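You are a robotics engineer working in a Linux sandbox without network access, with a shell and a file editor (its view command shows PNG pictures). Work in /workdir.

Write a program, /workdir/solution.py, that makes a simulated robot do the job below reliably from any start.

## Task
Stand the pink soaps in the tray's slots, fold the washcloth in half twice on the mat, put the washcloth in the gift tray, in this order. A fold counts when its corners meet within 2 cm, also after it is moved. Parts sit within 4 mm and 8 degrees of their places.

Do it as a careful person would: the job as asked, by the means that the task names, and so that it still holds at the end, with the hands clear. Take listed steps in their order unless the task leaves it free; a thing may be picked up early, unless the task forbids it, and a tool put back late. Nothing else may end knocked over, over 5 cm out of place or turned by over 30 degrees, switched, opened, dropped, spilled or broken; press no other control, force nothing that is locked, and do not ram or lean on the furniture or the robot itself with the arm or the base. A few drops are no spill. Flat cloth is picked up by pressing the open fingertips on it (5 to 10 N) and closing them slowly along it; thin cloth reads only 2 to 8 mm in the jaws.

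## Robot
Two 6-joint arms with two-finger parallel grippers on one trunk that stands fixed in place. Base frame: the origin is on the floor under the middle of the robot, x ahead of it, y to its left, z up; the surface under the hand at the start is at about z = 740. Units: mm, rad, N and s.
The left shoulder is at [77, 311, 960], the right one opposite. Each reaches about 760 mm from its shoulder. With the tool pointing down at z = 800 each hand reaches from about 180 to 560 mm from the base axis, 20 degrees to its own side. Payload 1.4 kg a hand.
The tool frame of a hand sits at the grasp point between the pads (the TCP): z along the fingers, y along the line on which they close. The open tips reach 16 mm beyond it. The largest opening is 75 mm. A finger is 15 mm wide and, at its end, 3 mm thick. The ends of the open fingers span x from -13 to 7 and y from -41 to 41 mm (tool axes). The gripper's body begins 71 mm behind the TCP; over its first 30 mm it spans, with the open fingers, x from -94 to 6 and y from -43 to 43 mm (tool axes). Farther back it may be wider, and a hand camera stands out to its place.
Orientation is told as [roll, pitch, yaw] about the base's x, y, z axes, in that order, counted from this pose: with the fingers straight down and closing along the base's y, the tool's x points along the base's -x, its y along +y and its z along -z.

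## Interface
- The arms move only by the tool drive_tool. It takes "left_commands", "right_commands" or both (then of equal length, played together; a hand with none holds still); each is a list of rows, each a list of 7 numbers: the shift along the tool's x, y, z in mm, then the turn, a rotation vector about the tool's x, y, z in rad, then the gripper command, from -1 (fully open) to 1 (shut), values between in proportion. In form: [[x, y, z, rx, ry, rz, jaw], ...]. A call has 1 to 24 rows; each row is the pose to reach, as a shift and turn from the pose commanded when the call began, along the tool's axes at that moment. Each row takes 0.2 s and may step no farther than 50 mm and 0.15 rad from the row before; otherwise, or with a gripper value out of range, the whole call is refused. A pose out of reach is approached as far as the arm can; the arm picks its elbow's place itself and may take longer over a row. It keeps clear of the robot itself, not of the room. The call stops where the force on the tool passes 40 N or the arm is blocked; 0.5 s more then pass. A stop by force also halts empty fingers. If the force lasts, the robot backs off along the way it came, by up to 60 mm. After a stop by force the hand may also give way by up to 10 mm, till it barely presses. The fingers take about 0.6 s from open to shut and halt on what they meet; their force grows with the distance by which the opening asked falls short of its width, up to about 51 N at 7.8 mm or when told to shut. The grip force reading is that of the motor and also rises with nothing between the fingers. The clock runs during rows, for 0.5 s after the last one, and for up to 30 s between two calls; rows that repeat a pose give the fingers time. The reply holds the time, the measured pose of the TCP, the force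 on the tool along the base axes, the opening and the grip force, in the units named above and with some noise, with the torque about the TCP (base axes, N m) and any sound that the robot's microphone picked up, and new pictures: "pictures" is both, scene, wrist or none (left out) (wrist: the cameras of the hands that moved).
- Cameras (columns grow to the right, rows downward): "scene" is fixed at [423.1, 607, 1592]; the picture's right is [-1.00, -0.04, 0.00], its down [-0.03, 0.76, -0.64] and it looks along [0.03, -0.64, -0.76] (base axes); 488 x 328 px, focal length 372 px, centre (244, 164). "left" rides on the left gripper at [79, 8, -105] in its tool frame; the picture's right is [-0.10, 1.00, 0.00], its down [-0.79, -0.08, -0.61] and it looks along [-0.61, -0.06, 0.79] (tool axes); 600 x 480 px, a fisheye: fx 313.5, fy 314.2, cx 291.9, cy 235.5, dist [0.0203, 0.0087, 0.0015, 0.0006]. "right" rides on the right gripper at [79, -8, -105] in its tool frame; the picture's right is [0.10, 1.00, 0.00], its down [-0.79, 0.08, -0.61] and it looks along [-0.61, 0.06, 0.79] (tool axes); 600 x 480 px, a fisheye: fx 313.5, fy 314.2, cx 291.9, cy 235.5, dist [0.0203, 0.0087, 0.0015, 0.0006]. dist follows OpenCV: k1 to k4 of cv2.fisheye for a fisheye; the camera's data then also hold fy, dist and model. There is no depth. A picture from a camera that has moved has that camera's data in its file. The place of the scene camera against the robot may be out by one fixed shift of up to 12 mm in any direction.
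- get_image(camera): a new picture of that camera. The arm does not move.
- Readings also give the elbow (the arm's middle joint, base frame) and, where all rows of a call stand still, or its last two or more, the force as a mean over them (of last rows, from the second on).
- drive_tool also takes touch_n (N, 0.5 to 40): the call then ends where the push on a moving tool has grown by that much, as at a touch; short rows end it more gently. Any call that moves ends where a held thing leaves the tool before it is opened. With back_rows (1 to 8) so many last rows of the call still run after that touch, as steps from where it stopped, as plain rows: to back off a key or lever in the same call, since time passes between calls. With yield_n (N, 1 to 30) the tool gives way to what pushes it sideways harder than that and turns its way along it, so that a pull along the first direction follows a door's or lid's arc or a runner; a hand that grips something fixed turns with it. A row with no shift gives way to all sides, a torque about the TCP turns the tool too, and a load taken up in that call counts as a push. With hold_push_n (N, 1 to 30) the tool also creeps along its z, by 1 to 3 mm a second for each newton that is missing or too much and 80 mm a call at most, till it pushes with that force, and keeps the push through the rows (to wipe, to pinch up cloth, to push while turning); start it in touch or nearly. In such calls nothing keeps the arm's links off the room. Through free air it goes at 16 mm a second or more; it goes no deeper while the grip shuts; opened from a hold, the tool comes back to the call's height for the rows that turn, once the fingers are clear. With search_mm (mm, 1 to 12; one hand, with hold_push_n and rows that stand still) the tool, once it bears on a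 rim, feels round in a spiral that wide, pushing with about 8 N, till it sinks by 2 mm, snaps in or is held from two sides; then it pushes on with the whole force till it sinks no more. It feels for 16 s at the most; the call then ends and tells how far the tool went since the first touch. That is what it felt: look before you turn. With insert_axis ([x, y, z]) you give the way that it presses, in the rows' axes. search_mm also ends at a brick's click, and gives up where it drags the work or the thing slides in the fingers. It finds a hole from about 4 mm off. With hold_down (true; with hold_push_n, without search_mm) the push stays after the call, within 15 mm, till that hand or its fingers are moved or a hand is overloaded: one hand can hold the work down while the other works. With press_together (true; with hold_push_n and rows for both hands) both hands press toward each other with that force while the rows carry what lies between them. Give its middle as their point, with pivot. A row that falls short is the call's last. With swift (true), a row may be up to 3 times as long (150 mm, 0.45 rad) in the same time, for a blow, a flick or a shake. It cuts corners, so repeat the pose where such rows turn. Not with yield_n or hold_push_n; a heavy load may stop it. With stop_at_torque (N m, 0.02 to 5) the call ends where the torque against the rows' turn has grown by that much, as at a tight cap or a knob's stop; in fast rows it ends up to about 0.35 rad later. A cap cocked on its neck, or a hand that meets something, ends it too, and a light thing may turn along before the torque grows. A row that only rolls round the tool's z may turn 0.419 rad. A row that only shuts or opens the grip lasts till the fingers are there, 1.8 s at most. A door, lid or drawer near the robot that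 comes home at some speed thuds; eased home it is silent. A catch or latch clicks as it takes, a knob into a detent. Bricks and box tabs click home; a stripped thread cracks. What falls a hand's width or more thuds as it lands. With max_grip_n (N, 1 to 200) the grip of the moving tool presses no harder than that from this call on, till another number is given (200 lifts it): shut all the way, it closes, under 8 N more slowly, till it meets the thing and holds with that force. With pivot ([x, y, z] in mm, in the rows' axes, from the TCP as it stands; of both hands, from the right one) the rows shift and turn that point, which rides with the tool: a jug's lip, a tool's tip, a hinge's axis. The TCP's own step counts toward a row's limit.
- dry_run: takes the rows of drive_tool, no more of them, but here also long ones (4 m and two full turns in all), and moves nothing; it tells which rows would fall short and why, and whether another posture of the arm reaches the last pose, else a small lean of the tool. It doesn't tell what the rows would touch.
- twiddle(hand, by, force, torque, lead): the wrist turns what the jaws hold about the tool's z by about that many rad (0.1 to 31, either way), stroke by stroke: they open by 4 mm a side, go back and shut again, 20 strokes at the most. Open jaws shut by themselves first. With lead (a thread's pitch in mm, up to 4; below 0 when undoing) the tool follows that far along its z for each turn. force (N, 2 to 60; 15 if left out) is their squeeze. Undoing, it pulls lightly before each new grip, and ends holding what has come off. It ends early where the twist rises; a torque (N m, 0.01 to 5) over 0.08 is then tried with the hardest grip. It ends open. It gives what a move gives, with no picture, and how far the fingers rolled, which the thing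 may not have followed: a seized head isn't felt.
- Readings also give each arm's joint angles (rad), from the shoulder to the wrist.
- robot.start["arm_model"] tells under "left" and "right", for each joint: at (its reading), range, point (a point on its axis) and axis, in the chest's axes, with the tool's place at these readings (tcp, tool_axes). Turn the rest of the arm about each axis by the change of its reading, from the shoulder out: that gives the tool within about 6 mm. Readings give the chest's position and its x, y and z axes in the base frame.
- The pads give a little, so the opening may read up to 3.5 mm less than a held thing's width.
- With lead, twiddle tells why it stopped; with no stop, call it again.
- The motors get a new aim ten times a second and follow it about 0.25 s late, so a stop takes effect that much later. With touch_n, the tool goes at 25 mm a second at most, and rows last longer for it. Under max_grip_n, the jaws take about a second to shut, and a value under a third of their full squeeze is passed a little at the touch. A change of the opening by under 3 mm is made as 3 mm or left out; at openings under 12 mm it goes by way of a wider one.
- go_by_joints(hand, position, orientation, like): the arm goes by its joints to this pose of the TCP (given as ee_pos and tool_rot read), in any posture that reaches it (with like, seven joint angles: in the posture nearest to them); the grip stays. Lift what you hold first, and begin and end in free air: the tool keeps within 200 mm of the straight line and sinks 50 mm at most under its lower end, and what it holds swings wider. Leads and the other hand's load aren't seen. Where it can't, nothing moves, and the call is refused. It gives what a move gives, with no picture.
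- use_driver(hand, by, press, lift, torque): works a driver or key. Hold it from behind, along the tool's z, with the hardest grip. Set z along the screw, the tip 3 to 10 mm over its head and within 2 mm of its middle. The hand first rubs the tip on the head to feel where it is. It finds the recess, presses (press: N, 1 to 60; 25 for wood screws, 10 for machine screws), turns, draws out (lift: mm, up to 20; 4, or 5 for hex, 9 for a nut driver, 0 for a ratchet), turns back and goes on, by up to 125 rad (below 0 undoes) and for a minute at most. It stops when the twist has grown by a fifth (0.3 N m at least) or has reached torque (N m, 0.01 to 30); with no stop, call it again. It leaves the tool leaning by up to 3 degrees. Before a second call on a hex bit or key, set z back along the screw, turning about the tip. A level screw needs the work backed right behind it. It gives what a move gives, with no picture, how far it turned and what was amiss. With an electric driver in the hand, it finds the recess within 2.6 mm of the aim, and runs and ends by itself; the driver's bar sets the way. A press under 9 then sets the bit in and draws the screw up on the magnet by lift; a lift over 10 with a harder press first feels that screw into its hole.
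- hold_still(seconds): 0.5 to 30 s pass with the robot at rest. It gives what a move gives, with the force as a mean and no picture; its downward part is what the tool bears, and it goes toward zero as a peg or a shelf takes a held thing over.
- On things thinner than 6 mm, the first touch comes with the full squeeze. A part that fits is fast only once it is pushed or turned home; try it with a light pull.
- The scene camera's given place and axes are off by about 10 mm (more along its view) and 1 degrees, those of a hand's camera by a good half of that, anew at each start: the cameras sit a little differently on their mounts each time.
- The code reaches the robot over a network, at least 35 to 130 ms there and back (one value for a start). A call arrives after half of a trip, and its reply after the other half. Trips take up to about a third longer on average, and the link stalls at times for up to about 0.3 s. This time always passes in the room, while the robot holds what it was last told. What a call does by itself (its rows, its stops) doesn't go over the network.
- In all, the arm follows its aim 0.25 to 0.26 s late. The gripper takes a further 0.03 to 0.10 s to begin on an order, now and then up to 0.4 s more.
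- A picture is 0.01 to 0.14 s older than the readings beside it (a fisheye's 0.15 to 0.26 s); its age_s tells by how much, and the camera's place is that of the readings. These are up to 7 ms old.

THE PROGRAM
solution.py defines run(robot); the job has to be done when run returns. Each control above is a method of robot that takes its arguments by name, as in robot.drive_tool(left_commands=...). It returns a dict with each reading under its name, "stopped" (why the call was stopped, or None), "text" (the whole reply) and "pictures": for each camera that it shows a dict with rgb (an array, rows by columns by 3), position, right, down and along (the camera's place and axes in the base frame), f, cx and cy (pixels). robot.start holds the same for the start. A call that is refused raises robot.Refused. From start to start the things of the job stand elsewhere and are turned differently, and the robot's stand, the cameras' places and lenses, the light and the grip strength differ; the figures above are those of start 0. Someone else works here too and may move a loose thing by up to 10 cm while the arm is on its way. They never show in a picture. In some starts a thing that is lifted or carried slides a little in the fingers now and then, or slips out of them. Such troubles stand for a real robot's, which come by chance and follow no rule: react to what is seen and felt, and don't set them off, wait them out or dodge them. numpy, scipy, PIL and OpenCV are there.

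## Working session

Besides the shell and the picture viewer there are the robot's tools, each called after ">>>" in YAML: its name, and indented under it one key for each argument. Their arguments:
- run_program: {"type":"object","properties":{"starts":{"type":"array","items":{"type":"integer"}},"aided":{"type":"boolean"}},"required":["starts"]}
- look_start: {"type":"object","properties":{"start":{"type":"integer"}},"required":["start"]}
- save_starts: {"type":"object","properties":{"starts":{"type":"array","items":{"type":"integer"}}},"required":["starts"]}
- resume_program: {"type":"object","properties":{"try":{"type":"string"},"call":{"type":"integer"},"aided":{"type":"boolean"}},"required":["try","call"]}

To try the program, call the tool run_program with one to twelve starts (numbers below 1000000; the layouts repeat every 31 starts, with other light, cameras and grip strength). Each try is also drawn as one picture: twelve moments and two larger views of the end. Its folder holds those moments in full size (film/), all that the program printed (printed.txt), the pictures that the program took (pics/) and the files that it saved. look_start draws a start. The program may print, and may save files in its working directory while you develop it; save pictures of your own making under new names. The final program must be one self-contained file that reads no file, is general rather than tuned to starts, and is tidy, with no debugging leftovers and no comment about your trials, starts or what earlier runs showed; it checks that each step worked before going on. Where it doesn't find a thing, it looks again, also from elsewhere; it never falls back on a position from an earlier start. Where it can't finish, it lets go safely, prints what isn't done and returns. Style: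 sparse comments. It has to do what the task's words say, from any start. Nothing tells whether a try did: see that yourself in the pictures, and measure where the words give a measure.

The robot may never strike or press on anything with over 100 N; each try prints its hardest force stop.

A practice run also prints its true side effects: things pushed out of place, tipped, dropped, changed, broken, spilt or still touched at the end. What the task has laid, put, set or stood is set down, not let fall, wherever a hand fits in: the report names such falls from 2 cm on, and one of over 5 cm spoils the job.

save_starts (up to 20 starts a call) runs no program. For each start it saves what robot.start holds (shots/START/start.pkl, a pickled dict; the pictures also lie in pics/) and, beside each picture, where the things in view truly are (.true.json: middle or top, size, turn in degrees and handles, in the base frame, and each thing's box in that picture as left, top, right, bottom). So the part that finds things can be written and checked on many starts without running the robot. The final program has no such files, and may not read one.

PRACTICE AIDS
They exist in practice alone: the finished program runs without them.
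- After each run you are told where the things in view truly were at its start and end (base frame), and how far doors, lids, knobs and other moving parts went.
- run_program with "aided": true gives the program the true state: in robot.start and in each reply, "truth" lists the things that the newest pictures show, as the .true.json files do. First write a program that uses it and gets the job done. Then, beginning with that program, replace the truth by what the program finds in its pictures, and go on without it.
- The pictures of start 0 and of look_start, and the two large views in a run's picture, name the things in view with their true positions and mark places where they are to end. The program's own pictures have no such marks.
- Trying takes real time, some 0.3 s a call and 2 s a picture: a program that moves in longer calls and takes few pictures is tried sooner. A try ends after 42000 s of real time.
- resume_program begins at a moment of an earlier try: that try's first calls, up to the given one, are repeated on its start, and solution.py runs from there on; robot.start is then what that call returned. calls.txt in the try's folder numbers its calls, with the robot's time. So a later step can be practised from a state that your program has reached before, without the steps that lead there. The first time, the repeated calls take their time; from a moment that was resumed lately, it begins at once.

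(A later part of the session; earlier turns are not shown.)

```bash
cd /workdir && grep -v "settle\|slot cover\|pattern\|errors" runs/065_start46/log.txt | cut -c1-170 | head -90
```

```text
[53 92s] tray [ 617.55 -127.44  740.98   51.37] 669 1059 []
[62 110s]   soap [564.59 257.77 766.76] -2.67 True 680 1110 0.97
[62 110s]   soap [355.71 248.76 767.76] 35.77 True 658 981 0.96
[62 110s]   soap [442.88 234.31 766.79] 146.94 True 586 1058 0.94
[62 110s]   soap [278.69 224.74 766.65] 141.40 True 415 669 0.94
[62 110s] heaps [30225, 5450]
[62 110s]   plan <<run_path>.Task object at 0x7f4cbcb98fc0> cost 0.00 0.00 [('right', [[-39.0, 0.0], [-59.0, 0.0]])]
[62 110s] DRAW TRAY [-20.   -20.    -0.35   0.  ] 4.69 {<<run_path>.Arm object at 0x7f4cbd307ed0>: array([[ 538.27, -226.66,  755.  ,   -0.67,    0.  ,   -0.  ],
       [ 489.12, -213.56,  755.  ,   -1.02,    0.  ,   -0.  ]])}
[65 122s] tray seen [-0.05 -0.75  1.15 -0.21  0.15 -0.28] 328 333
[68 128s] gripped 5.80 [ 1.24 -1.09  3.87  0.54  0.19  0.26]
[79 148s] tray [ 593.54 -141.32  741.38   33.  ] 882 1152 []
[89 166s]   soap [563.79 256.72 767.41] -0.54 True 789 1458 0.97
[89 166s]   soap [356.23 248.1  767.58] 35.38 True 629 1017 0.92
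[89 166s]   soap [442.58 234.17 767.  ] 148.06 True 559 1228 0.95
[89 166s]   soap [279.79 224.25 767.29] 137.84 True 452 826 0.91
[89 166s] heaps [31125, 5350]
[89 166s] PICK slot 0 1.67 right [356.23 248.1  767.58  35.38] 24.00 50.00
[93 183s] hover [ 7.38  2.87  0.3   0.02  0.   -1.8 ] 108 214 1.00
[96 189s] gripped 23.70 [ 0.53 -0.1   0.31  0.04 -0.12  0.27]
[97 189s] in hand [  2.58  -0.62 -12.69   0.29  -0.01  -0.4 ] 48
[98 191s] PLACE [ 713.3  -153.06  773.07   33.  ] True
[100 196s] tray seen [-1.39  0.62  1.24 -0.3  -0.1   0.3 ] 257 262
[104 204s] SURPRISE a place is out of the right arm's reach
[114 226s] tray [ 593.98 -140.67  742.53   32.91] 651 949 []
[123 244s]   soap [563.62 256.92 767.78] -1.75 True 858 1220 0.98
[123 244s]   soap [442.5  233.68 767.99] 147.15 True 811 1284 0.98
[123 244s]   soap [280.64 224.26 767.44] 139.88 True 570 925 0.94
[123 244s] heaps [29950, 5900]
[123 244s] PLACE [ 248.16 -389.88  767.    -90.  ] False
[127 256s] stood [-2.12 -5.19 -2.02 -1.07  0.66  0.11]
[129 260s]   plan <<run_path>.Task object at 0x7f4cbcb55b50> cost 0.00 0.00 [('right', [[-57.0, 0.0], [-57.0, 0.0]])]
[129 260s] DRAW TRAY [  0. -30.   0.   0.] 3.03 {<<run_path>.Arm object at 0x7f4cbd307ed0>: array([[ 487.36, -209.67,  755.  ,   -1.  ,    0.  ,   -0.  ],
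       [ 487.36, -239.67,  755.  ,   -1.  ,    0.  ,   -0.  ]])}
[132 268s] tray seen [-2.98  0.42 -0.05  0.05 -0.34  0.08] 324 334
[136 276s] gripped 5.90 [ 2.35 -1.71  2.66  0.5   0.57  0.23]
[148 300s] tray [ 592.81 -164.43  743.34   34.12] 1059 1134 []
[157 314s]   soap [441.54 233.91 767.72] 146.58 True 910 1284 0.97
[157 314s]   soap [563.26 257.15 767.49] -2.48 True 790 1169 0.99
[157 314s]   soap [279.94 224.14 767.48] 139.29 True 618 1055 0.93
[157 314s]   soap [ 243.21 -382.88  766.7 ] 89.03 True 344 449 0.97
[157 314s] heaps [30225, 5650]
[157 314s] PICK slot 0 1.85 right [ 243.21 -382.88  766.7   -90.97] 24.00 50.00
[160 328s] hover [-1.35 -1.24  1.12 -0.06 -0.03  0.76] 172 214 1.00
[163 334s] gripped 23.50 [ 0.53 -0.92  0.67  0.17 -0.25 -0.17]
[164 334s] in hand [-0.83 -1.45  0.5  -0.27 -0.03 -0.02] 118
[165 336s] PLACE [ 712.51 -173.9   776.     34.12] True
[168 342s] tray seen [-1.51 -1.6  -0.3  -0.46  0.14  0.17] 264 285
[172 349s] entering [ 2.66  0.67 24.15] [ 1.5 -0.5  2.9]
[175 352s] tray seen [-2.57 -0.37 -2.47 -0.15  0.53  0.27] 277 283
[178 358s] entering [ 0.1   0.06 14.01] [-0.8 -0.4  0.9]
[179 359s] seated [0.76 0.06 0.56] [-11.2  -0.6   4. ]
[182 362s]   rise 0 [ 0.27  0.07 -1.38 -0.05 -0.65 -0.12] [(np.float64(-1.4), 90, 143), (np.float64(-1.4), 88, 143), (np.float64(24.7), 0, 102)]
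[182 362s] PICK slot 1 3.06 left [441.54 233.91 767.72 -33.42] 24.00 0.00
[185 372s] hover [-0.5  -0.58 -0.4  -0.01  0.01  0.7 ] 173 214 0.97
[188 378s] gripped 23.70 [ 1.89 -2.7   2.34  0.26  0.4   0.04]
[189 378s] in hand [-1.13 -2.83  0.6  -0.16  0.04 -0.11] 129
[190 380s] PLACE [249.04 -74.88 769.   -90.  ] False
[194 387s] stood [-1.52 -1.46  0.46 -0.35  0.06  0.02]
[196 390s] PICK slot 1 0.90 right [247.58 -73.36 769.    90.02] 24.00 45.00
[199 402s] hover [-1.46 -0.17  0.15 -0.04 -0.01  0.51] 192 214 1.00
[202 408s] gripped 23.70 [ 2.44  0.4   1.51 -0.07  0.23  0.17]
[203 408s] in hand [-0.93  0.66  0.62  0.08 -0.   -0.04] 106
[204 411s]   ! ['stopped in row 5 (right hand): the held thing left the tool; the commanded pose is now the measured one']
[205 413s] SURPRISE a soap slipped out of the fingers
[213 429s] tray [ 594.2  -163.97  741.87   34.13] 739 997 [0]
[222 443s]   soap [565.36 257.76 766.71] -2.58 True 814 1321 0.98
[222 443s]   soap [279.37 224.91 765.72] 139.97 True 800 1365 0.97
[222 443s]   soap [286.83 -80.41 752.51] 89.48 False 434 631 0.99
[222 443s]   soap [ 712.43 -173.99  768.35] 33.81 True 293 856 0.76
[222 443s] heaps [27825, 5175]
[222 443s] PICK slot 1 3.06 left [279.37 224.91 765.72 -40.03] 24.00 0.00
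[224 453s] hover [-0.24 -1.71  0.46  0.01  0.   -1.15] 160 214 0.97
[228 461s] gripped 23.70 [ 0.68 -1.7   2.47  0.13  0.04  0.07]
[229 461s] in hand [-1.53 -1.93  1.61  0.03  0.01 -0.14] 130
[230 463s] PLACE [354.91 239.82 767.    30.  ] False
[231 465s]   ! ['stopped in row 6 (left hand): the held thing left the tool; the commanded pose is now the measured one']
[232 466s] SURPRISE a soap slipped out of the fingers
[240 480s] tray [ 592.88 -165.13  743.75   34.43] 605 968 [0]
[249 498s]   soap [566.24 257.03 766.81] -3.82 True 687 1226 0.97
[249 498s]   soap [351.29 175.59 754.2 ] 168.10 False 574 1045 0.93
[249 498s]   soap [ 714.85 -173.34  768.68] 34.14 True 378 1284 0.73
[249 498s]   soap [285.19 -80.9  752.21] -0.91 False 362 583 0.98
[249 498s] heaps [28450, 5750]
[249 498s] PICK slot 1 3.28 left [566.24 257.03 766.81  -3.82] 24.00 15.00
[251 506s] hover [ 1.24 -0.65 -0.21 -0.   -0.    1.26] 156 214 1.00
[254 512s] gripped 23.70 [ 3.21  0.1   3.48  0.03  0.65 -0.14]
[255 512s] in hand [-4.03  0.8   1.85  0.07  0.04  0.11] 123
[256 514s] PLACE [459.33  29.53 769.    60.  ] False
[260 521s] stood [ 0.34  2.54  0.02  0.75 -0.01  0.34]
```

```bash
cd /workdir && wc -l src/*.py && python3 dev/sum.py 065
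```

```text
   206 src/a_geometry.py
   499 src/b_vision.py
   541 src/c_robot.py
   421 src/d_soaps.py
   189 src/e_cloth_sight.py
   209 src/f_cloth_plan.py
   411 src/g_cloth.py
    20 src/h_main.py
  2496 total
065_33 ! <the tray is no longer where it was>x3 ! <the tray is no longer where it was> ! <the tray is no longer where it was> ! <the tray is no longer where it was> !x5 <a place is out of the right arm's reac> !x2 <a soap slipped out of the fingers> ! <a soap slipped out of the fingers> soaps@471/917s S F1@508 ! ~x4 F2 Q11 (12.9) stow11@672 T9 P9 (5.5) DONE 9 z[7, 13, 19, 27]
065_43 <a soap is no longer where it was>x2 soaps@239/451s S JAMMED 2. Sx2 !x2 S F1@359 ! ~x4 F2 Q11 (12.6) stow11@535 T26 P30 (11.3) DONE 30 z[9, 9, 13, 28]
065_46 DRAW TRAY <a place is out of the right arm's reac> DRAW TRAY ! <a soap slipped out of the fingers> ! <a soap slipped out of the fingers> ! <a soap slipped out of the fingers> ! <a soap slipped out of the fingers> ! <a soap slipped out of the fingers> ! <a soap slipped out of the fingers> ! <a soap slipped out of the fingers> ! <a soap slipped out of the fingers> TROUBLE no soap can be brought to the slots that are still e
065_57 soaps@200/358s Sx2 F1@260 ! ~x2 F2 Q11 (11.3) stow11@387 T11 P11 (7.0) DONE 11 z[7, 13, 19, 25]
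065_60 <the tray is no longer where it was> soaps@261/478s Sx2 F1@321 !x2 ~ F2 Q15 (16.6) ~ (17.1) stow16@425 T21 P25 (13.1) DONE 25 z[6, 8, 13, 23]
065_89 ! <a soap slipped out of the fingers> <the tray is no longer where it was> soaps@274/520s Sx6 F1@444 ! ~x3 F2 Q12 (10.5) stow12@580 T18 P19 (9.6) DONE 19 z[6, 11, 18, 27]
```

```bash
cd /workdir && cat src/g_cloth.py
```

```text
# ---------------------------------------------------------------- the cloth

class Washcloth:
    """Spreads the washcloth, folds it twice and lays it in the tray."""

    def __init__(self, rig, soaps):
        self.rig, self.soaps = rig, soaps
        self.random = np.random.default_rng(0)
        self.folds, self.frame, self.floor, self.bottom_corner = 0, None, MAT_Z, None
        self.released, self.dead_ends, self.surprises, self.restarts = [], [], 0, 0

    def run(self):
        for _ in range(60):
            try:
                if self.advance():
                    return
                self.surprises = 0
            except Surprise as surprise:
                note('SURPRISE', surprise)  #dev
                self.surprises += 1
                self.rig.draw_back()
                if self.surprises > 7:
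                    raise Trouble(str(surprise))
        raise Trouble("the washcloth could not be folded neatly")

    def advance(self):
        """Look at the cloth and do the next thing that it needs; True if it needs nothing more."""
        _T['frame'] = self.frame  #dev
        self.soaps.check_tray()
        near = None if self.frame is None else self.frame[:2]
        outline = self.look(near, (190, 150, 105)[self.folds], self.floor + 3 + self.folds * LAYER / 2)
        if self.folds:
            half = (HALF, QUARTER)[self.folds - 1]
            frame, off = outline.folded_frame(self.frame, half, range(self.folds))
            sound = np.abs(off).max() < 25 and norm(frame[:2] - near) < 45 and self.surprises < 3
            if sound and self.folds == 1 and (aligned := self.align(moved(frame, across=(off[1] - off[3]) / 2))):
                self.fold_again(*aligned)
            elif not sound or self.folds == 1 or self.tidy(frame) > self.allowed_spread():
                self.unfold(frame, half, outline)
            elif self.floor == MAT_Z:
                self.stow(frame, outline)
            elif self.lies_in_tray(outline):
                return True
            else:
                self.unfold(frame, half, outline)
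        else:
            flat = None if self.frame is None or self.surprises > 2 else outline.flat_frame(self.frame)
            if flat is None or not self.fold(flat, outline):
                self.spread(outline)
        return False

    def allowed_spread(self):
        return min(18 + 0.5 * self.restarts, 19.5)

    def lies_in_tray(self, outline):
        local = to_local(self.soaps.tray, np.insert(outline.contour, 2, self.floor, axis=1))
        return box_distance(local[:, 0] - BED_X, local[:, 1], BED_HALF).max() < 8

    def spread(self, outline):
        """Lay the cloth out by two corners; where no two promise well, draw it out by one."""
        corners = [(place, inward, doubt + 0.8 * sum(norm(held - place[:2]) < 70 for held in self.released)) for place, inward, doubt in outline.corners()
                   if to_local(self.rig.mat, place)[0] > BENCH_FRONT + 4]
        pairs = sorted(((a[2] + b[2], [a, b]) for a, b in itertools.combinations(corners, 2) if 110 < norm(a[0] - b[0]) < 295), key=lambda pair: pair[0])
        plans, (frames, costs) = [], self.flat_places()
        for doubt, pair in pairs[:5]:
            if doubt < 5 and not any(cost < doubt for cost, _ in plans):
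                plan = self.plan_spreading(pair, outline, frames, costs - costs[0])
                plans += [(doubt + 0.3 * plan[0], plan)] if plan else []
        if plans:
            plan = min(plans, key=lambda plan: plan[0])[1]
        else:
            ways = itertools.product(sorted(corners, key=lambda corner: corner[2]), (290, 200))
            plan = next(filter(None, (self.plan_dragging(CORNER_GRIP, corner, outline, frames[0, :2], lift) for corner, lift in ways)), None)
        if plan is None:
            raise Surprise("the washcloth has no corner that a hand can take")
        note('SPREAD' if plans else 'DRAG', [r[0, :2] for r in plan[2].values()])  #dev
        self.handle(CORNER_GRIP, plan[2], outline)
        self.frame, self.released = plan[1][:4], self.released[-4:] + [rows[-1, :2] for rows in plan[2].values()]

    def unfold(self, frame, half, outline):
        """Take the top layer of the folded cloth by its corner and draw it out on the mat."""
        if _T.get('no redo'): raise Trouble('would unfold')  #dev
        corner = spots(frame, [18, 10] - half, self.floor + (2 * self.folds - 1) * LAYER - 4), frame[2] + frame[3] * np.pi / 2, 0
        plan = self.plan_dragging(TOP_GRIP, corner, outline, self.flat_places()[0][0, :2], 260)
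        self.folds, self.floor, self.released, self.restarts = 0, MAT_Z, [], self.restarts + 1
        if plan is None:
            raise Surprise("the folded washcloth is out of reach")
        note('UNFOLD')  #dev
        self.handle(TOP_GRIP, plan[2], outline)
        self.frame = plan[1][:4]

    def fold(self, flat, outline):
        """Fold the flat cloth along its middle; False if the hands can't get at it."""
        _T['frame'] = flat; note('FLAT', cloth_truth(self.rig))  #dev
        plan = self.plan_first_fold(flat)
        if plan:
            _T['frame'] = plan[1][4:8]; note('FOLD 1', plan[1][8], cloth_truth(self.rig))  #dev
            self.handle(EDGE_GRIP, plan[2], outline)
            self.folds, self.frame = 1, moved(plan[1][:4], hand=plan[1][8])
        else:
            self.dead_ends.append(flat)
        return bool(plan)

    def close_view(self, frame, corner, z, slant=0.0):
        """A view of a corner of the cloth from above, or slanting from the side that faces the frame's -x."""
        place, reach = spots(frame, corner, z), 48 if slant else 75
        around = spots(frame, corner + np.sign(corner) * [[18, 18], [15, -reach], [-reach, 15], [-45, -reach], [-reach, -45]], z)
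        view = self.rig.look_from(self.rig.nearer_arm(place), place, unit(at_height(-slant * direction(frame[2]), 1)), around)
        keep_views('corner', [view], frame, corner, z, true_corners(self.rig))  #dev
        return view

    def corners_at(self, quarter):
        """Where in its frame the corners of the twice folded cloth are: the top one, the bottom one and those that stand out the most."""
        z, corner = self.floor + 3 * LAYER, -QUARTER
        view = self.close_view(quarter, corner, z)
        top, (side, end) = corner_layers(view, quarter, corner, z)[0], (edge_end(view, quarter, corner, z - LAYER, k) for k in (0, 1))
        bottom = in_frame(quarter, self.bottom_corner) if self.floor == MAT_Z else (side + end) / 2 + [0, END_LEDGE / 2]
        note('  seen', *[np.round(c, 1) for c in (top, bottom, side, end)], true_near(self.rig, quarter, corner))  #dev
        return np.array([top, bottom, side, end])

    def layers(self, half):
        """Where in the frame of the once folded cloth the corners of its top layer are, and those of the bottom one."""
        z, tops, bottoms = MAT_Z + 1.5 * LAYER, [], []
        for corner in HALF * [[-1, 1], [-1, -1]]:
            view = self.close_view(half, corner, z)
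            top, bottom = corner_layers(view, half, corner, z)
            side_ledge, end_ledge = (bottom - top) * np.sign(corner)
            if side_ledge < 2.5 and end_ledge > 5:
                bottom[0] = edge_end(view, half, corner, z - LAYER, 1)[0]
            elif side_ledge < 2.5:
                bottom[0] = edge_end(self.close_view(half, corner, MAT_Z + 2, 1.0), half, corner, MAT_Z + 2, 0)[0]
            note('  seen', top.round(1), bottom.round(1), 'ledges %.1f %.1f' % (side_ledge, end_ledge), true_near(self.rig, half, corner))  #dev
            tops.append(top)
            bottoms.append(bottom)
        tops, bottoms = np.array(tops), np.array(bottoms)
        bottoms[:, 1] = tops[:, 1] + (bottoms - tops)[:, 1].sum()
        self.bottom_corner = spots(half, [bottoms[1, 0], bottoms[:, 1].mean() - CLOTH_HALF], MAT_Z)[:2]
        return tops, bottoms

    def align(self, half):
        """Stroke the top layer into the place that it needs for the second fold.

        Gives the cloth's frame and how much farther than usual its end has to be carried; None if it stays askew.
        """
        _T['frame'] = half; note('HALF', half, cloth_truth(self.rig))  #dev
        for strokes_left in range(4, -1, -1):
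            top, bottom = self.layers(half)
            misses = bottom + [SIDE_LEDGE, -END_LEDGE] - top
            lengthwise, sidewise = misses[0, 1], misses[:, 0]
            if abs(lengthwise) < 3.5 and np.abs(sidewise).max() < 8 or np.abs(misses).max() > 32 or not strokes_left:
                break
            end = int(lengthwise < 0) if abs(lengthwise) > 3.5 else np.abs(sidewise).argmax()
            shift = np.array([min(sidewise[end], 0) if abs(lengthwise) > 3.5 else sidewise[end], lengthwise])
            places = np.linspace([-20, 92 - 184 * end], [-20, 0], 24)
            on_mat = np.abs(to_local(self.rig.mat, spots(half, places, MAT_Z))[:, :2]).max(1) < MAT_HALF - 35
            self.stroke(half, places[on_mat.argmax()], 1.15 * shift + 3 * unit(shift), MAT_Z + 2 * LAYER)
        if abs(lengthwise) > 7 or np.abs(sidewise).max() > 12:
            return None
        edge = (top + bottom)[:, 0] / 2
        frame = moved(half, edge.mean() + HALF[0], bottom[0, 1] - HALF[1], (edge[1] - edge[0]) / (2 * CLOTH_HALF))
        return frame, lengthwise

    def fold_again(self, half, farther):
        plan = best_plan(self.rig, self.rig.arms, self.finishing_costs(half[None]).ravel(), lambda arm: [second_fold(arm, half, farther)], self.things())
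        if plan is None:
            raise Surprise("the folded washcloth is out of reach")
        _T['frame'] = half; note('FOLD 2', half, farther, cloth_truth(self.rig))  #dev
        self.handle(END_GRIP, plan[2], None)
        self.folds, self.frame = 2, moved(half, across=-CLOTH_HALF / 2)

    def tidy(self, quarter):
        """Stroke the top layer of the twice folded cloth toward the corners under it; how far apart the corners are then."""
        _T['frame'] = quarter; note('QUARTER' if self.floor == MAT_Z else 'IN TRAY', quarter, cloth_truth(self.rig))  #dev
        if self.floor != MAT_Z:
            self.pat(quarter)
        for strokes_left in range(3, -1, -1):
            corners = self.corners_at(quarter)
            spread = norm(corners - corners[:, None]).max()
            shift = np.array([corners[1:3, 0].mean(), corners[1, 1]]) - corners[0]
            note('  spread %.1f' % spread)  #dev
            if spread < (14 if self.floor == MAT_Z else 16) or not 4 < norm(shift) < 35 or not strokes_left:
                return spread
            self.stroke(quarter, 10 * unit(shift) - 20, shift + 2 * unit(shift), self.floor + 3.5 * LAYER)

    def stow(self, quarter, outline):
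        self.soaps.inspect_tray()
        arm, (beds, askew) = self.rig.right, self.beds(quarter[3])
        costs = into_tray(arm, quarter, beds, self.bed_z()).cost() + askew
        plan = best_plan(self.rig, beds, costs, lambda bed: [into_tray(arm, quarter, bed, self.bed_z())], self.things())
        if plan is None:
            raise Surprise("the folded washcloth can't be brought to the tray")
        _T['frame'] = quarter; note('STOW', cloth_truth(self.rig))  #dev
        self.handle(STACK_GRIP, plan[2], outline)
        self.frame, self.floor = plan[1], self.bed_z()

    def things(self):
        tray = self.soaps.tray
        walls = [((x, 0), (3, TRAY_HALF[1])) for x in (-127, 59)] + [((0, y), (TRAY_HALF[0], 3)) for y in (-101, 101)] + [((93, 0), (37, TRAY_HALF[1]))]
        boxes = [Box(compose(tray, (np.array([*middle, TRAY_HEIGHT / 2]), np.eye(3))), [*half, TRAY_HEIGHT / 2]) for middle, half in walls]
        return boxes + self.soaps.heaps[1:] + [Box(slot_pose(tray, i), SOAP_HALF) for i in self.soaps.filled]

    def look(self, near, radius, z):
        """The cloth's outline; it is sought within a radius of a place, then wherever it seems to be."""
        rig = self.rig
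        for attempt in range(4):
            if near is None or attempt == 2:
                rig.park(*rig.arms)
                near = Outline([rig.scene_view()], rig.mat[0], z).centre
            views = rig.look(rig.nearer_arm(near), at_height(near, z), 170 + radius, 3, radius)
            outline = Outline(views, near, z)
            keep_views('cloth', views, near, z, truth('washcloth'), rig.mat, self.soaps.tray)  #dev
            note('look', outline.centre, int(outline.area), outline.whole, np.array([c[2] for c in outline.corners()][:5]), cloth_truth(rig))  #dev
            snap_outline(outline, views)  #dev
            if outline.whole:
                break
            near, radius = outline.centre, min(radius + 40, 220)
        return outline

    def places(self, half, elbow_room, reach, step=20):
        """Frames on and about the mat in which a rectangle has room; how cramped it is in each, and how far off the mat."""
        rig, span = self.rig, np.arange(-reach, reach + 1, step)
        x, y, turn = np.array(list(itertools.product(span, span, np.arange(24) * np.pi / 12))).T
        frames = np.c_[to_world(rig.mat, np.c_[x, y, 0 * x])[:, :2], turn + heading(rig.mat[1][:, 0]), np.ones(len(x))]
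        x, y, _ = np.moveaxis(to_local(rig.mat, placed(frames, rim(half, 300, 0)[0])[..., :3]), -1, 0)
        off_mat = np.maximum(np.maximum(np.abs(x), np.abs(y)) - MAT_HALF, 0).max(-1)
        points = placed(frames, np.vstack([rim(half + elbow_room, 30, 0)[0], np.zeros(4)]), MAT_Z + 8)[..., :3]
        gaps = [thing.gap(points).min(-1) for thing in [tray_box(self.soaps.tray)] + self.soaps.heaps[1:]]
        room = np.min(gaps + [x.min(-1) - BENCH_FRONT + 5, y.min(-1) - BENCH_RIGHT], axis=0)
        return frames[room > 5], np.maximum(25 - room[room > 5], 0) / 12, off_mat[room > 5]

    def flat_places(self):
        """The best frames to lay the cloth out in for the first fold, and their costs."""
        frames, cramped, off_mat = self.places(FLAT, np.array([15, 20]), 160)
        failures = sum((norm(frames[:, :2] - flat[:2]) < 30) & (np.abs(wrap(frames[:, 2] - flat[2], np.pi / 2)) < 0.2) for flat in self.dead_ends)
        frames, costs = cheapest(1200, frames, cramped + off_mat / 50 + 1.5 * failures)
        frames, costs = np.vstack([frames, moved(frames, hand=-1)]), np.tile(costs, 2)
        return cheapest(300, frames, costs + joint_cost([first_fold(arm, frames, frames) for arm in self.rig.arms]))

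    def plan_spreading(self, corners, outline, frames, costs):
        """Lay the cloth out by two corners in one of some frames."""
        def tasks(flat, order):
            pair = corners[::order]
            hand = np.sign(wrap(heading(outline.centre - pair[1][0][:2]) - heading(pair[0][0] - pair[1][0])))
            return [spreading(arm, corner, flat, hand) for arm, corner in zip(self.rig.arms, pair)]

        options, totals = [], []
        for order in (1, -1):
            edge = heading(order * (corners[0][0] - corners[1][0]))
            swing = np.abs(wrap(edge - frames[:, 2] - frames[:, 3] * np.pi / 2))
            options.append(np.c_[frames, np.full(len(frames), order)])
            totals.append(costs + joint_cost(tasks(frames, order)) + np.where(swing < 2, 0.2 * swing, np.inf))
        return best_plan(self.rig, np.vstack(options), np.concatenate(totals), lambda o: tasks(o[:4], int(o[4])), self.things())

    def plan_dragging(self, grip, corner, outline, goal, lift):
        """Draw the cloth by one corner till it lies about a goal."""
        frames, cramped, _ = self.places(DRAG_HALF, 15, 160)
        away = np.abs(wrap(frames[:, 2] - heading(corner[0][:2] - outline.centre)))
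        frames, costs = cheapest(300, frames, cramped + norm(frames[:, :2] - goal) / 40 + 0.6 * away + self.random.uniform(0, 0.5, len(frames)))
        options = np.vstack([np.c_[frames, np.full(len(frames), i)] for i in (0, 1)])
        costs = np.concatenate([costs + dragging(arm, grip, corner, frames, lift).cost() for arm in self.rig.arms])
        return best_plan(self.rig, options, costs, lambda o: [dragging(self.rig.arms[int(o[4])], grip, corner, o[:4], lift)], self.things())

    def beds(self, hand):
        """The frames in which the folded cloth fits into the tray."""
        tray = self.soaps.tray
        centre = to_world(tray, [BED_X, 0, 0])[:2]
        askew = np.tile([0, -0.12, 0.12], 4)
        turns = heading(tray[1][:, 0]) + np.repeat(np.arange(4), 3) * np.pi / 2 + askew
        return np.array([[*centre, turn, hand] for turn in turns]), 4 * np.abs(askew)

    def bed_z(self):
        return self.soaps.tray[0][2] + TRAY_FLOOR

    def finishing_costs(self, halves):
        """What it costs to make the second fold in these frames with each arm, and to put the cloth in the tray."""
        rig, costs = self.rig, np.zeros(len(halves))
        for hand in (-1, 1):
            some = halves[:, 3] == hand
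            if some.any():
                beds, askew = self.beds(hand)
                quarters = moved(halves[some], across=-CLOTH_HALF / 2)
                task = into_tray(rig.right, quarters[:, None], beds, self.bed_z())
                costs[some] = (task.cost() + askew + 6 * STACK_GRIP.snag(rig.mat, task.start)).min(-1)
        tasks = [second_fold(arm, halves) for arm in rig.arms]
        return np.array([costs + task.cost() + 7 * END_GRIP.snag(rig.mat, task.start) for task in tasks])

    def plan_first_fold(self, middle):
        """The options are the frame to lay the cloth in, the one to take it in and the end to carry afterwards."""
        def tasks(half, flat):
            return [first_fold(arm, flat, half) for arm in self.rig.arms]

        frames, cramped, off_mat = self.places(HALF, np.array([10, 30]), 120, 13)
        frames, costs = cheapest(1500, frames, cramped + (off_mat / 25) ** 1.5 + norm(frames[:, :2] - middle[:2]) / 300)
        finish = {hand: self.finishing_costs(moved(frames, hand=hand)).min(0) for hand in (1, -1)}
        options, totals = [], []
        for turn, hand in itertools.product(np.arange(4) * np.pi / 2, (1, -1)):
            flat, halves = moved(middle, turn=turn, hand=hand * middle[3]), moved(frames, hand=hand)
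            swing = np.abs(wrap(halves[:, 2] - flat[2]))
            cost = costs + joint_cost(tasks(halves, flat)) + np.where(swing < 1, 0.5 * swing, np.inf) + abs(np.sin(turn))
            for end in (1, -1):
                options.append(np.c_[halves, np.tile([*flat, end], (len(halves), 1))])
                totals.append(cost + finish[hand * end])
        return best_plan(self.rig, np.vstack(options), np.concatenate(totals), lambda o: tasks(o[:4], o[4:8]), self.things())

    def press(self, grip, routes, outline):
        """Press the open fingers on the cloth at the start of their routes; how far off the hands were aimed for that."""
        rig, arms = self.rig, list(routes)
        offsets = {arm: np.zeros(3) for arm in arms}

        def poses(height):
            return {arm: shifted(fingers_at(grip.opened(routes[arm][0], grip.opening)), offsets[arm] + height * UP) for arm in arms}

        rig.park(*[arm for arm in rig.arms if arm not in routes])
        rig.swing({arm: arm.joints(pose) for arm, pose in poses(70).items()}, {arm: grip.opening for arm in arms})
        if outline and not all(outline.agrees_with(rig.view(arm)) for arm in arms):
            raise Surprise("the washcloth is no longer where it was")
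        for attempt in range(3):
            rig.settle(poses(10 + LAYER * grip.layers), min(grip.tolerance, 3))
            rig.follow({arm: [pose] for arm, pose in poses(2).items()}, 12)
            rig.stay(arms, 2, pushes={arm: -grip.force * UP for arm in arms}, max_grip_n=200)
            slides = {arm: grip.slide(arm, routes[arm][0]) for arm in arms}
            note('pressed', *[np.r_[slides[arm][:2], arm.tip[2] - MAT_Z, arm.force[2]].round(1) for arm in arms])  #dev
            if attempt == 2 or max(map(norm, slides.values())) < grip.tolerance:
                break
            rig.follow({arm: [pose] for arm, pose in poses(8 + LAYER * grip.layers).items()}, 12, pushes={arm: np.zeros(3) for arm in arms})
            offsets = {arm: offsets[arm] - (0.9, 0.6)[attempt] * slides[arm] for arm in arms}
        return offsets

    def shut(self, grip, routes, offsets):
        """Shut the pressed fingers. In a sweep the hands lean into it and go ahead of the jaws, so that the inner fingers stay put."""
        rig, arms = self.rig, list(routes)
        width = grip.opening
        for _ in range(4):
            widths = np.r_[width, np.arange(width, 12, -7.0), 0, 0]
            paths = {arm: [arm.joints(shifted(fingers_at(grip.opened(routes[arm][0], w)), offsets[arm]), arm.way[0]) for w in np.r_[width, widths[2:], 0]] for arm in arms}
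            pushes = {arm: [-grip.force * at_height(grip.bracing * direction(grip.outward(routes[arm][0])), 1)] * len(widths) for arm in arms}
            if rig.play(paths, {arm: widths for arm in arms}, pushes):
                break
            note('  widths', *[arm.width for arm in arms])  #dev
            width = min(arm.width for arm in arms)
        note('shut', *[(arm.width, grip.slide(arm, routes[arm][0])[:2]) for arm in arms], cloth_truth(rig))  #dev
        jammed = [arm for arm in arms if arm.width > 8 + 4 * grip.layers]
        if jammed:
            rig.follow({arm: [shifted(arm.target, 6 * UP)] * 3 for arm in jammed}, 3, pushes={arm: np.zeros(3) for arm in jammed})
            note('JAMMED', *[arm.width for arm in arms])  #dev
        if min(arm.width for arm in arms) < 1.8:
            self.let_go(grip, {arm: rows[:1] for arm, rows in routes.items()})
            raise Surprise("the fingers missed the washcloth")

    def stroke(self, frame, place, shift, z):
        """Draw the top layer along with the fingertips, by a shift through a place in a frame."""
        rig = self.rig
        closings = heading(shift) + np.arange(4) * np.pi / 4
        stops = np.array([placed(frame, [[*(place + share * shift), 0, closing] for share in (-0.5, 0.5)], z - 4) for closing in closings])
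        tasks = [Task(arm, STROKE, own[:1], own[1:]) for arm in rig.arms for own in stops]
        costs = [task.cost() + norm(task.start[:2] - arm_base(task.arm.side)[:2]) / 500 for task in tasks]
        plan = best_plan(rig, tasks, costs, lambda task: [task], self.things())
        if plan is None:
            raise Surprise("the folded washcloth is out of reach")
        arm, routes = plan[1].arm, plan[2]
        self.press(STROKE, routes, None)
        along = unit(routes[arm][1, :3] - routes[arm][0, :3])
        goal = arm.tip + norm(shift) * along
        for gain in (1.0, 0.8, 0.6, 0.6):
            if (goal - arm.tip) @ along > 1.5:
                rig.follow({arm: [shifted(arm.target, gain * at_height(goal - arm.tip, 0))]}, 6)
        note('stroked', place.round(), shift.round(), 'short', in_frame(frame, goal[:2]) - in_frame(frame, arm.tip[:2]), 'z', arm.tip[2] - MAT_Z, arm.force, cloth_truth(rig))  #dev
        rig.follow({arm: [shifted(arm.pose, 70 * UP)]}, 15, pushes={arm: np.zeros(3)})

    def pat(self, quarter):
        """Press down the end by which the folded cloth was carried."""
        rig, stops = self.rig, placed(quarter, [[-35, -42, 0, 0]], self.floor + 3 * LAYER)
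        tasks = [Task(arm, STROKE, stops, stops) for arm in rig.arms]
        plan = best_plan(rig, tasks, [task.cost() for task in tasks], lambda task: [task], self.things())
        if plan:
            arm = plan[1].arm
            pose = fingers_at(plan[2][arm][0])
            rig.park(rig.other(arm))
            rig.swing({arm: arm.joints(shifted(pose, 70 * UP))}, {arm: STROKE.opening})
            rig.follow({arm: [pose]}, 10, pushes={arm: -2 * UP})
            rig.follow({arm: [shifted(arm.pose, 70 * UP)]}, 15, pushes={arm: np.zeros(3)})
            note('patted', cloth_truth(rig))  #dev

    def lead(self, routes, step=20.0):
        """Follow the routes to their ends, whether or not the cloth keeps up."""
        rig = self.rig
        rig.stay(list(routes), 1, pushes={arm: np.zeros(3) for arm in routes})
        ahead = {arm: in_between(rows, 3)[1:] for arm, rows in routes.items()}
        for _ in range(4):
            if rig.follow({arm: zip(*fingers_at(rows)) for arm, rows in ahead.items()}, step):
                break
            reached = np.argmin(sum(norm(rows[:, :3] - arm.tip) for arm, rows in ahead.items()))
            ahead = {arm: rows[min(reached + 1, len(rows) - 1):] for arm, rows in ahead.items()}
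        note('led', *[(arm.width, arm.tip - routes[arm][-1, :3]) for arm in routes], cloth_truth(rig))  #dev

    def let_go(self, grip, routes):
        """Open the fingers at the ends of their routes; an inner finger that stands on the cloth doesn't drag it."""
        rig, arms = self.rig, list(routes)
        if grip is STACK_GRIP:
            widths = np.linspace(14, grip.release, 6)
            paths = {arm: [arm.joints(fingers_at(grip.opened(rows[-1], width)), arm.way[0]) for width in np.r_[widths, grip.release]] for arm, rows in routes.items()}
            rig.play(paths, {arm: np.r_[0, widths] for arm in arms})
        rig.stay(arms, 3, {arm: [grip.release] * 3 for arm in arms}, {arm: np.zeros(3) for arm in arms})
        rig.follow({arm: [shifted(arm.target, 70 * UP)] for arm in arms})

    def handle(self, grip, routes, outline):
        self.shut(grip, routes, self.press(grip, routes, outline))
        self.lead(routes)
        self.let_go(grip, routes)
```

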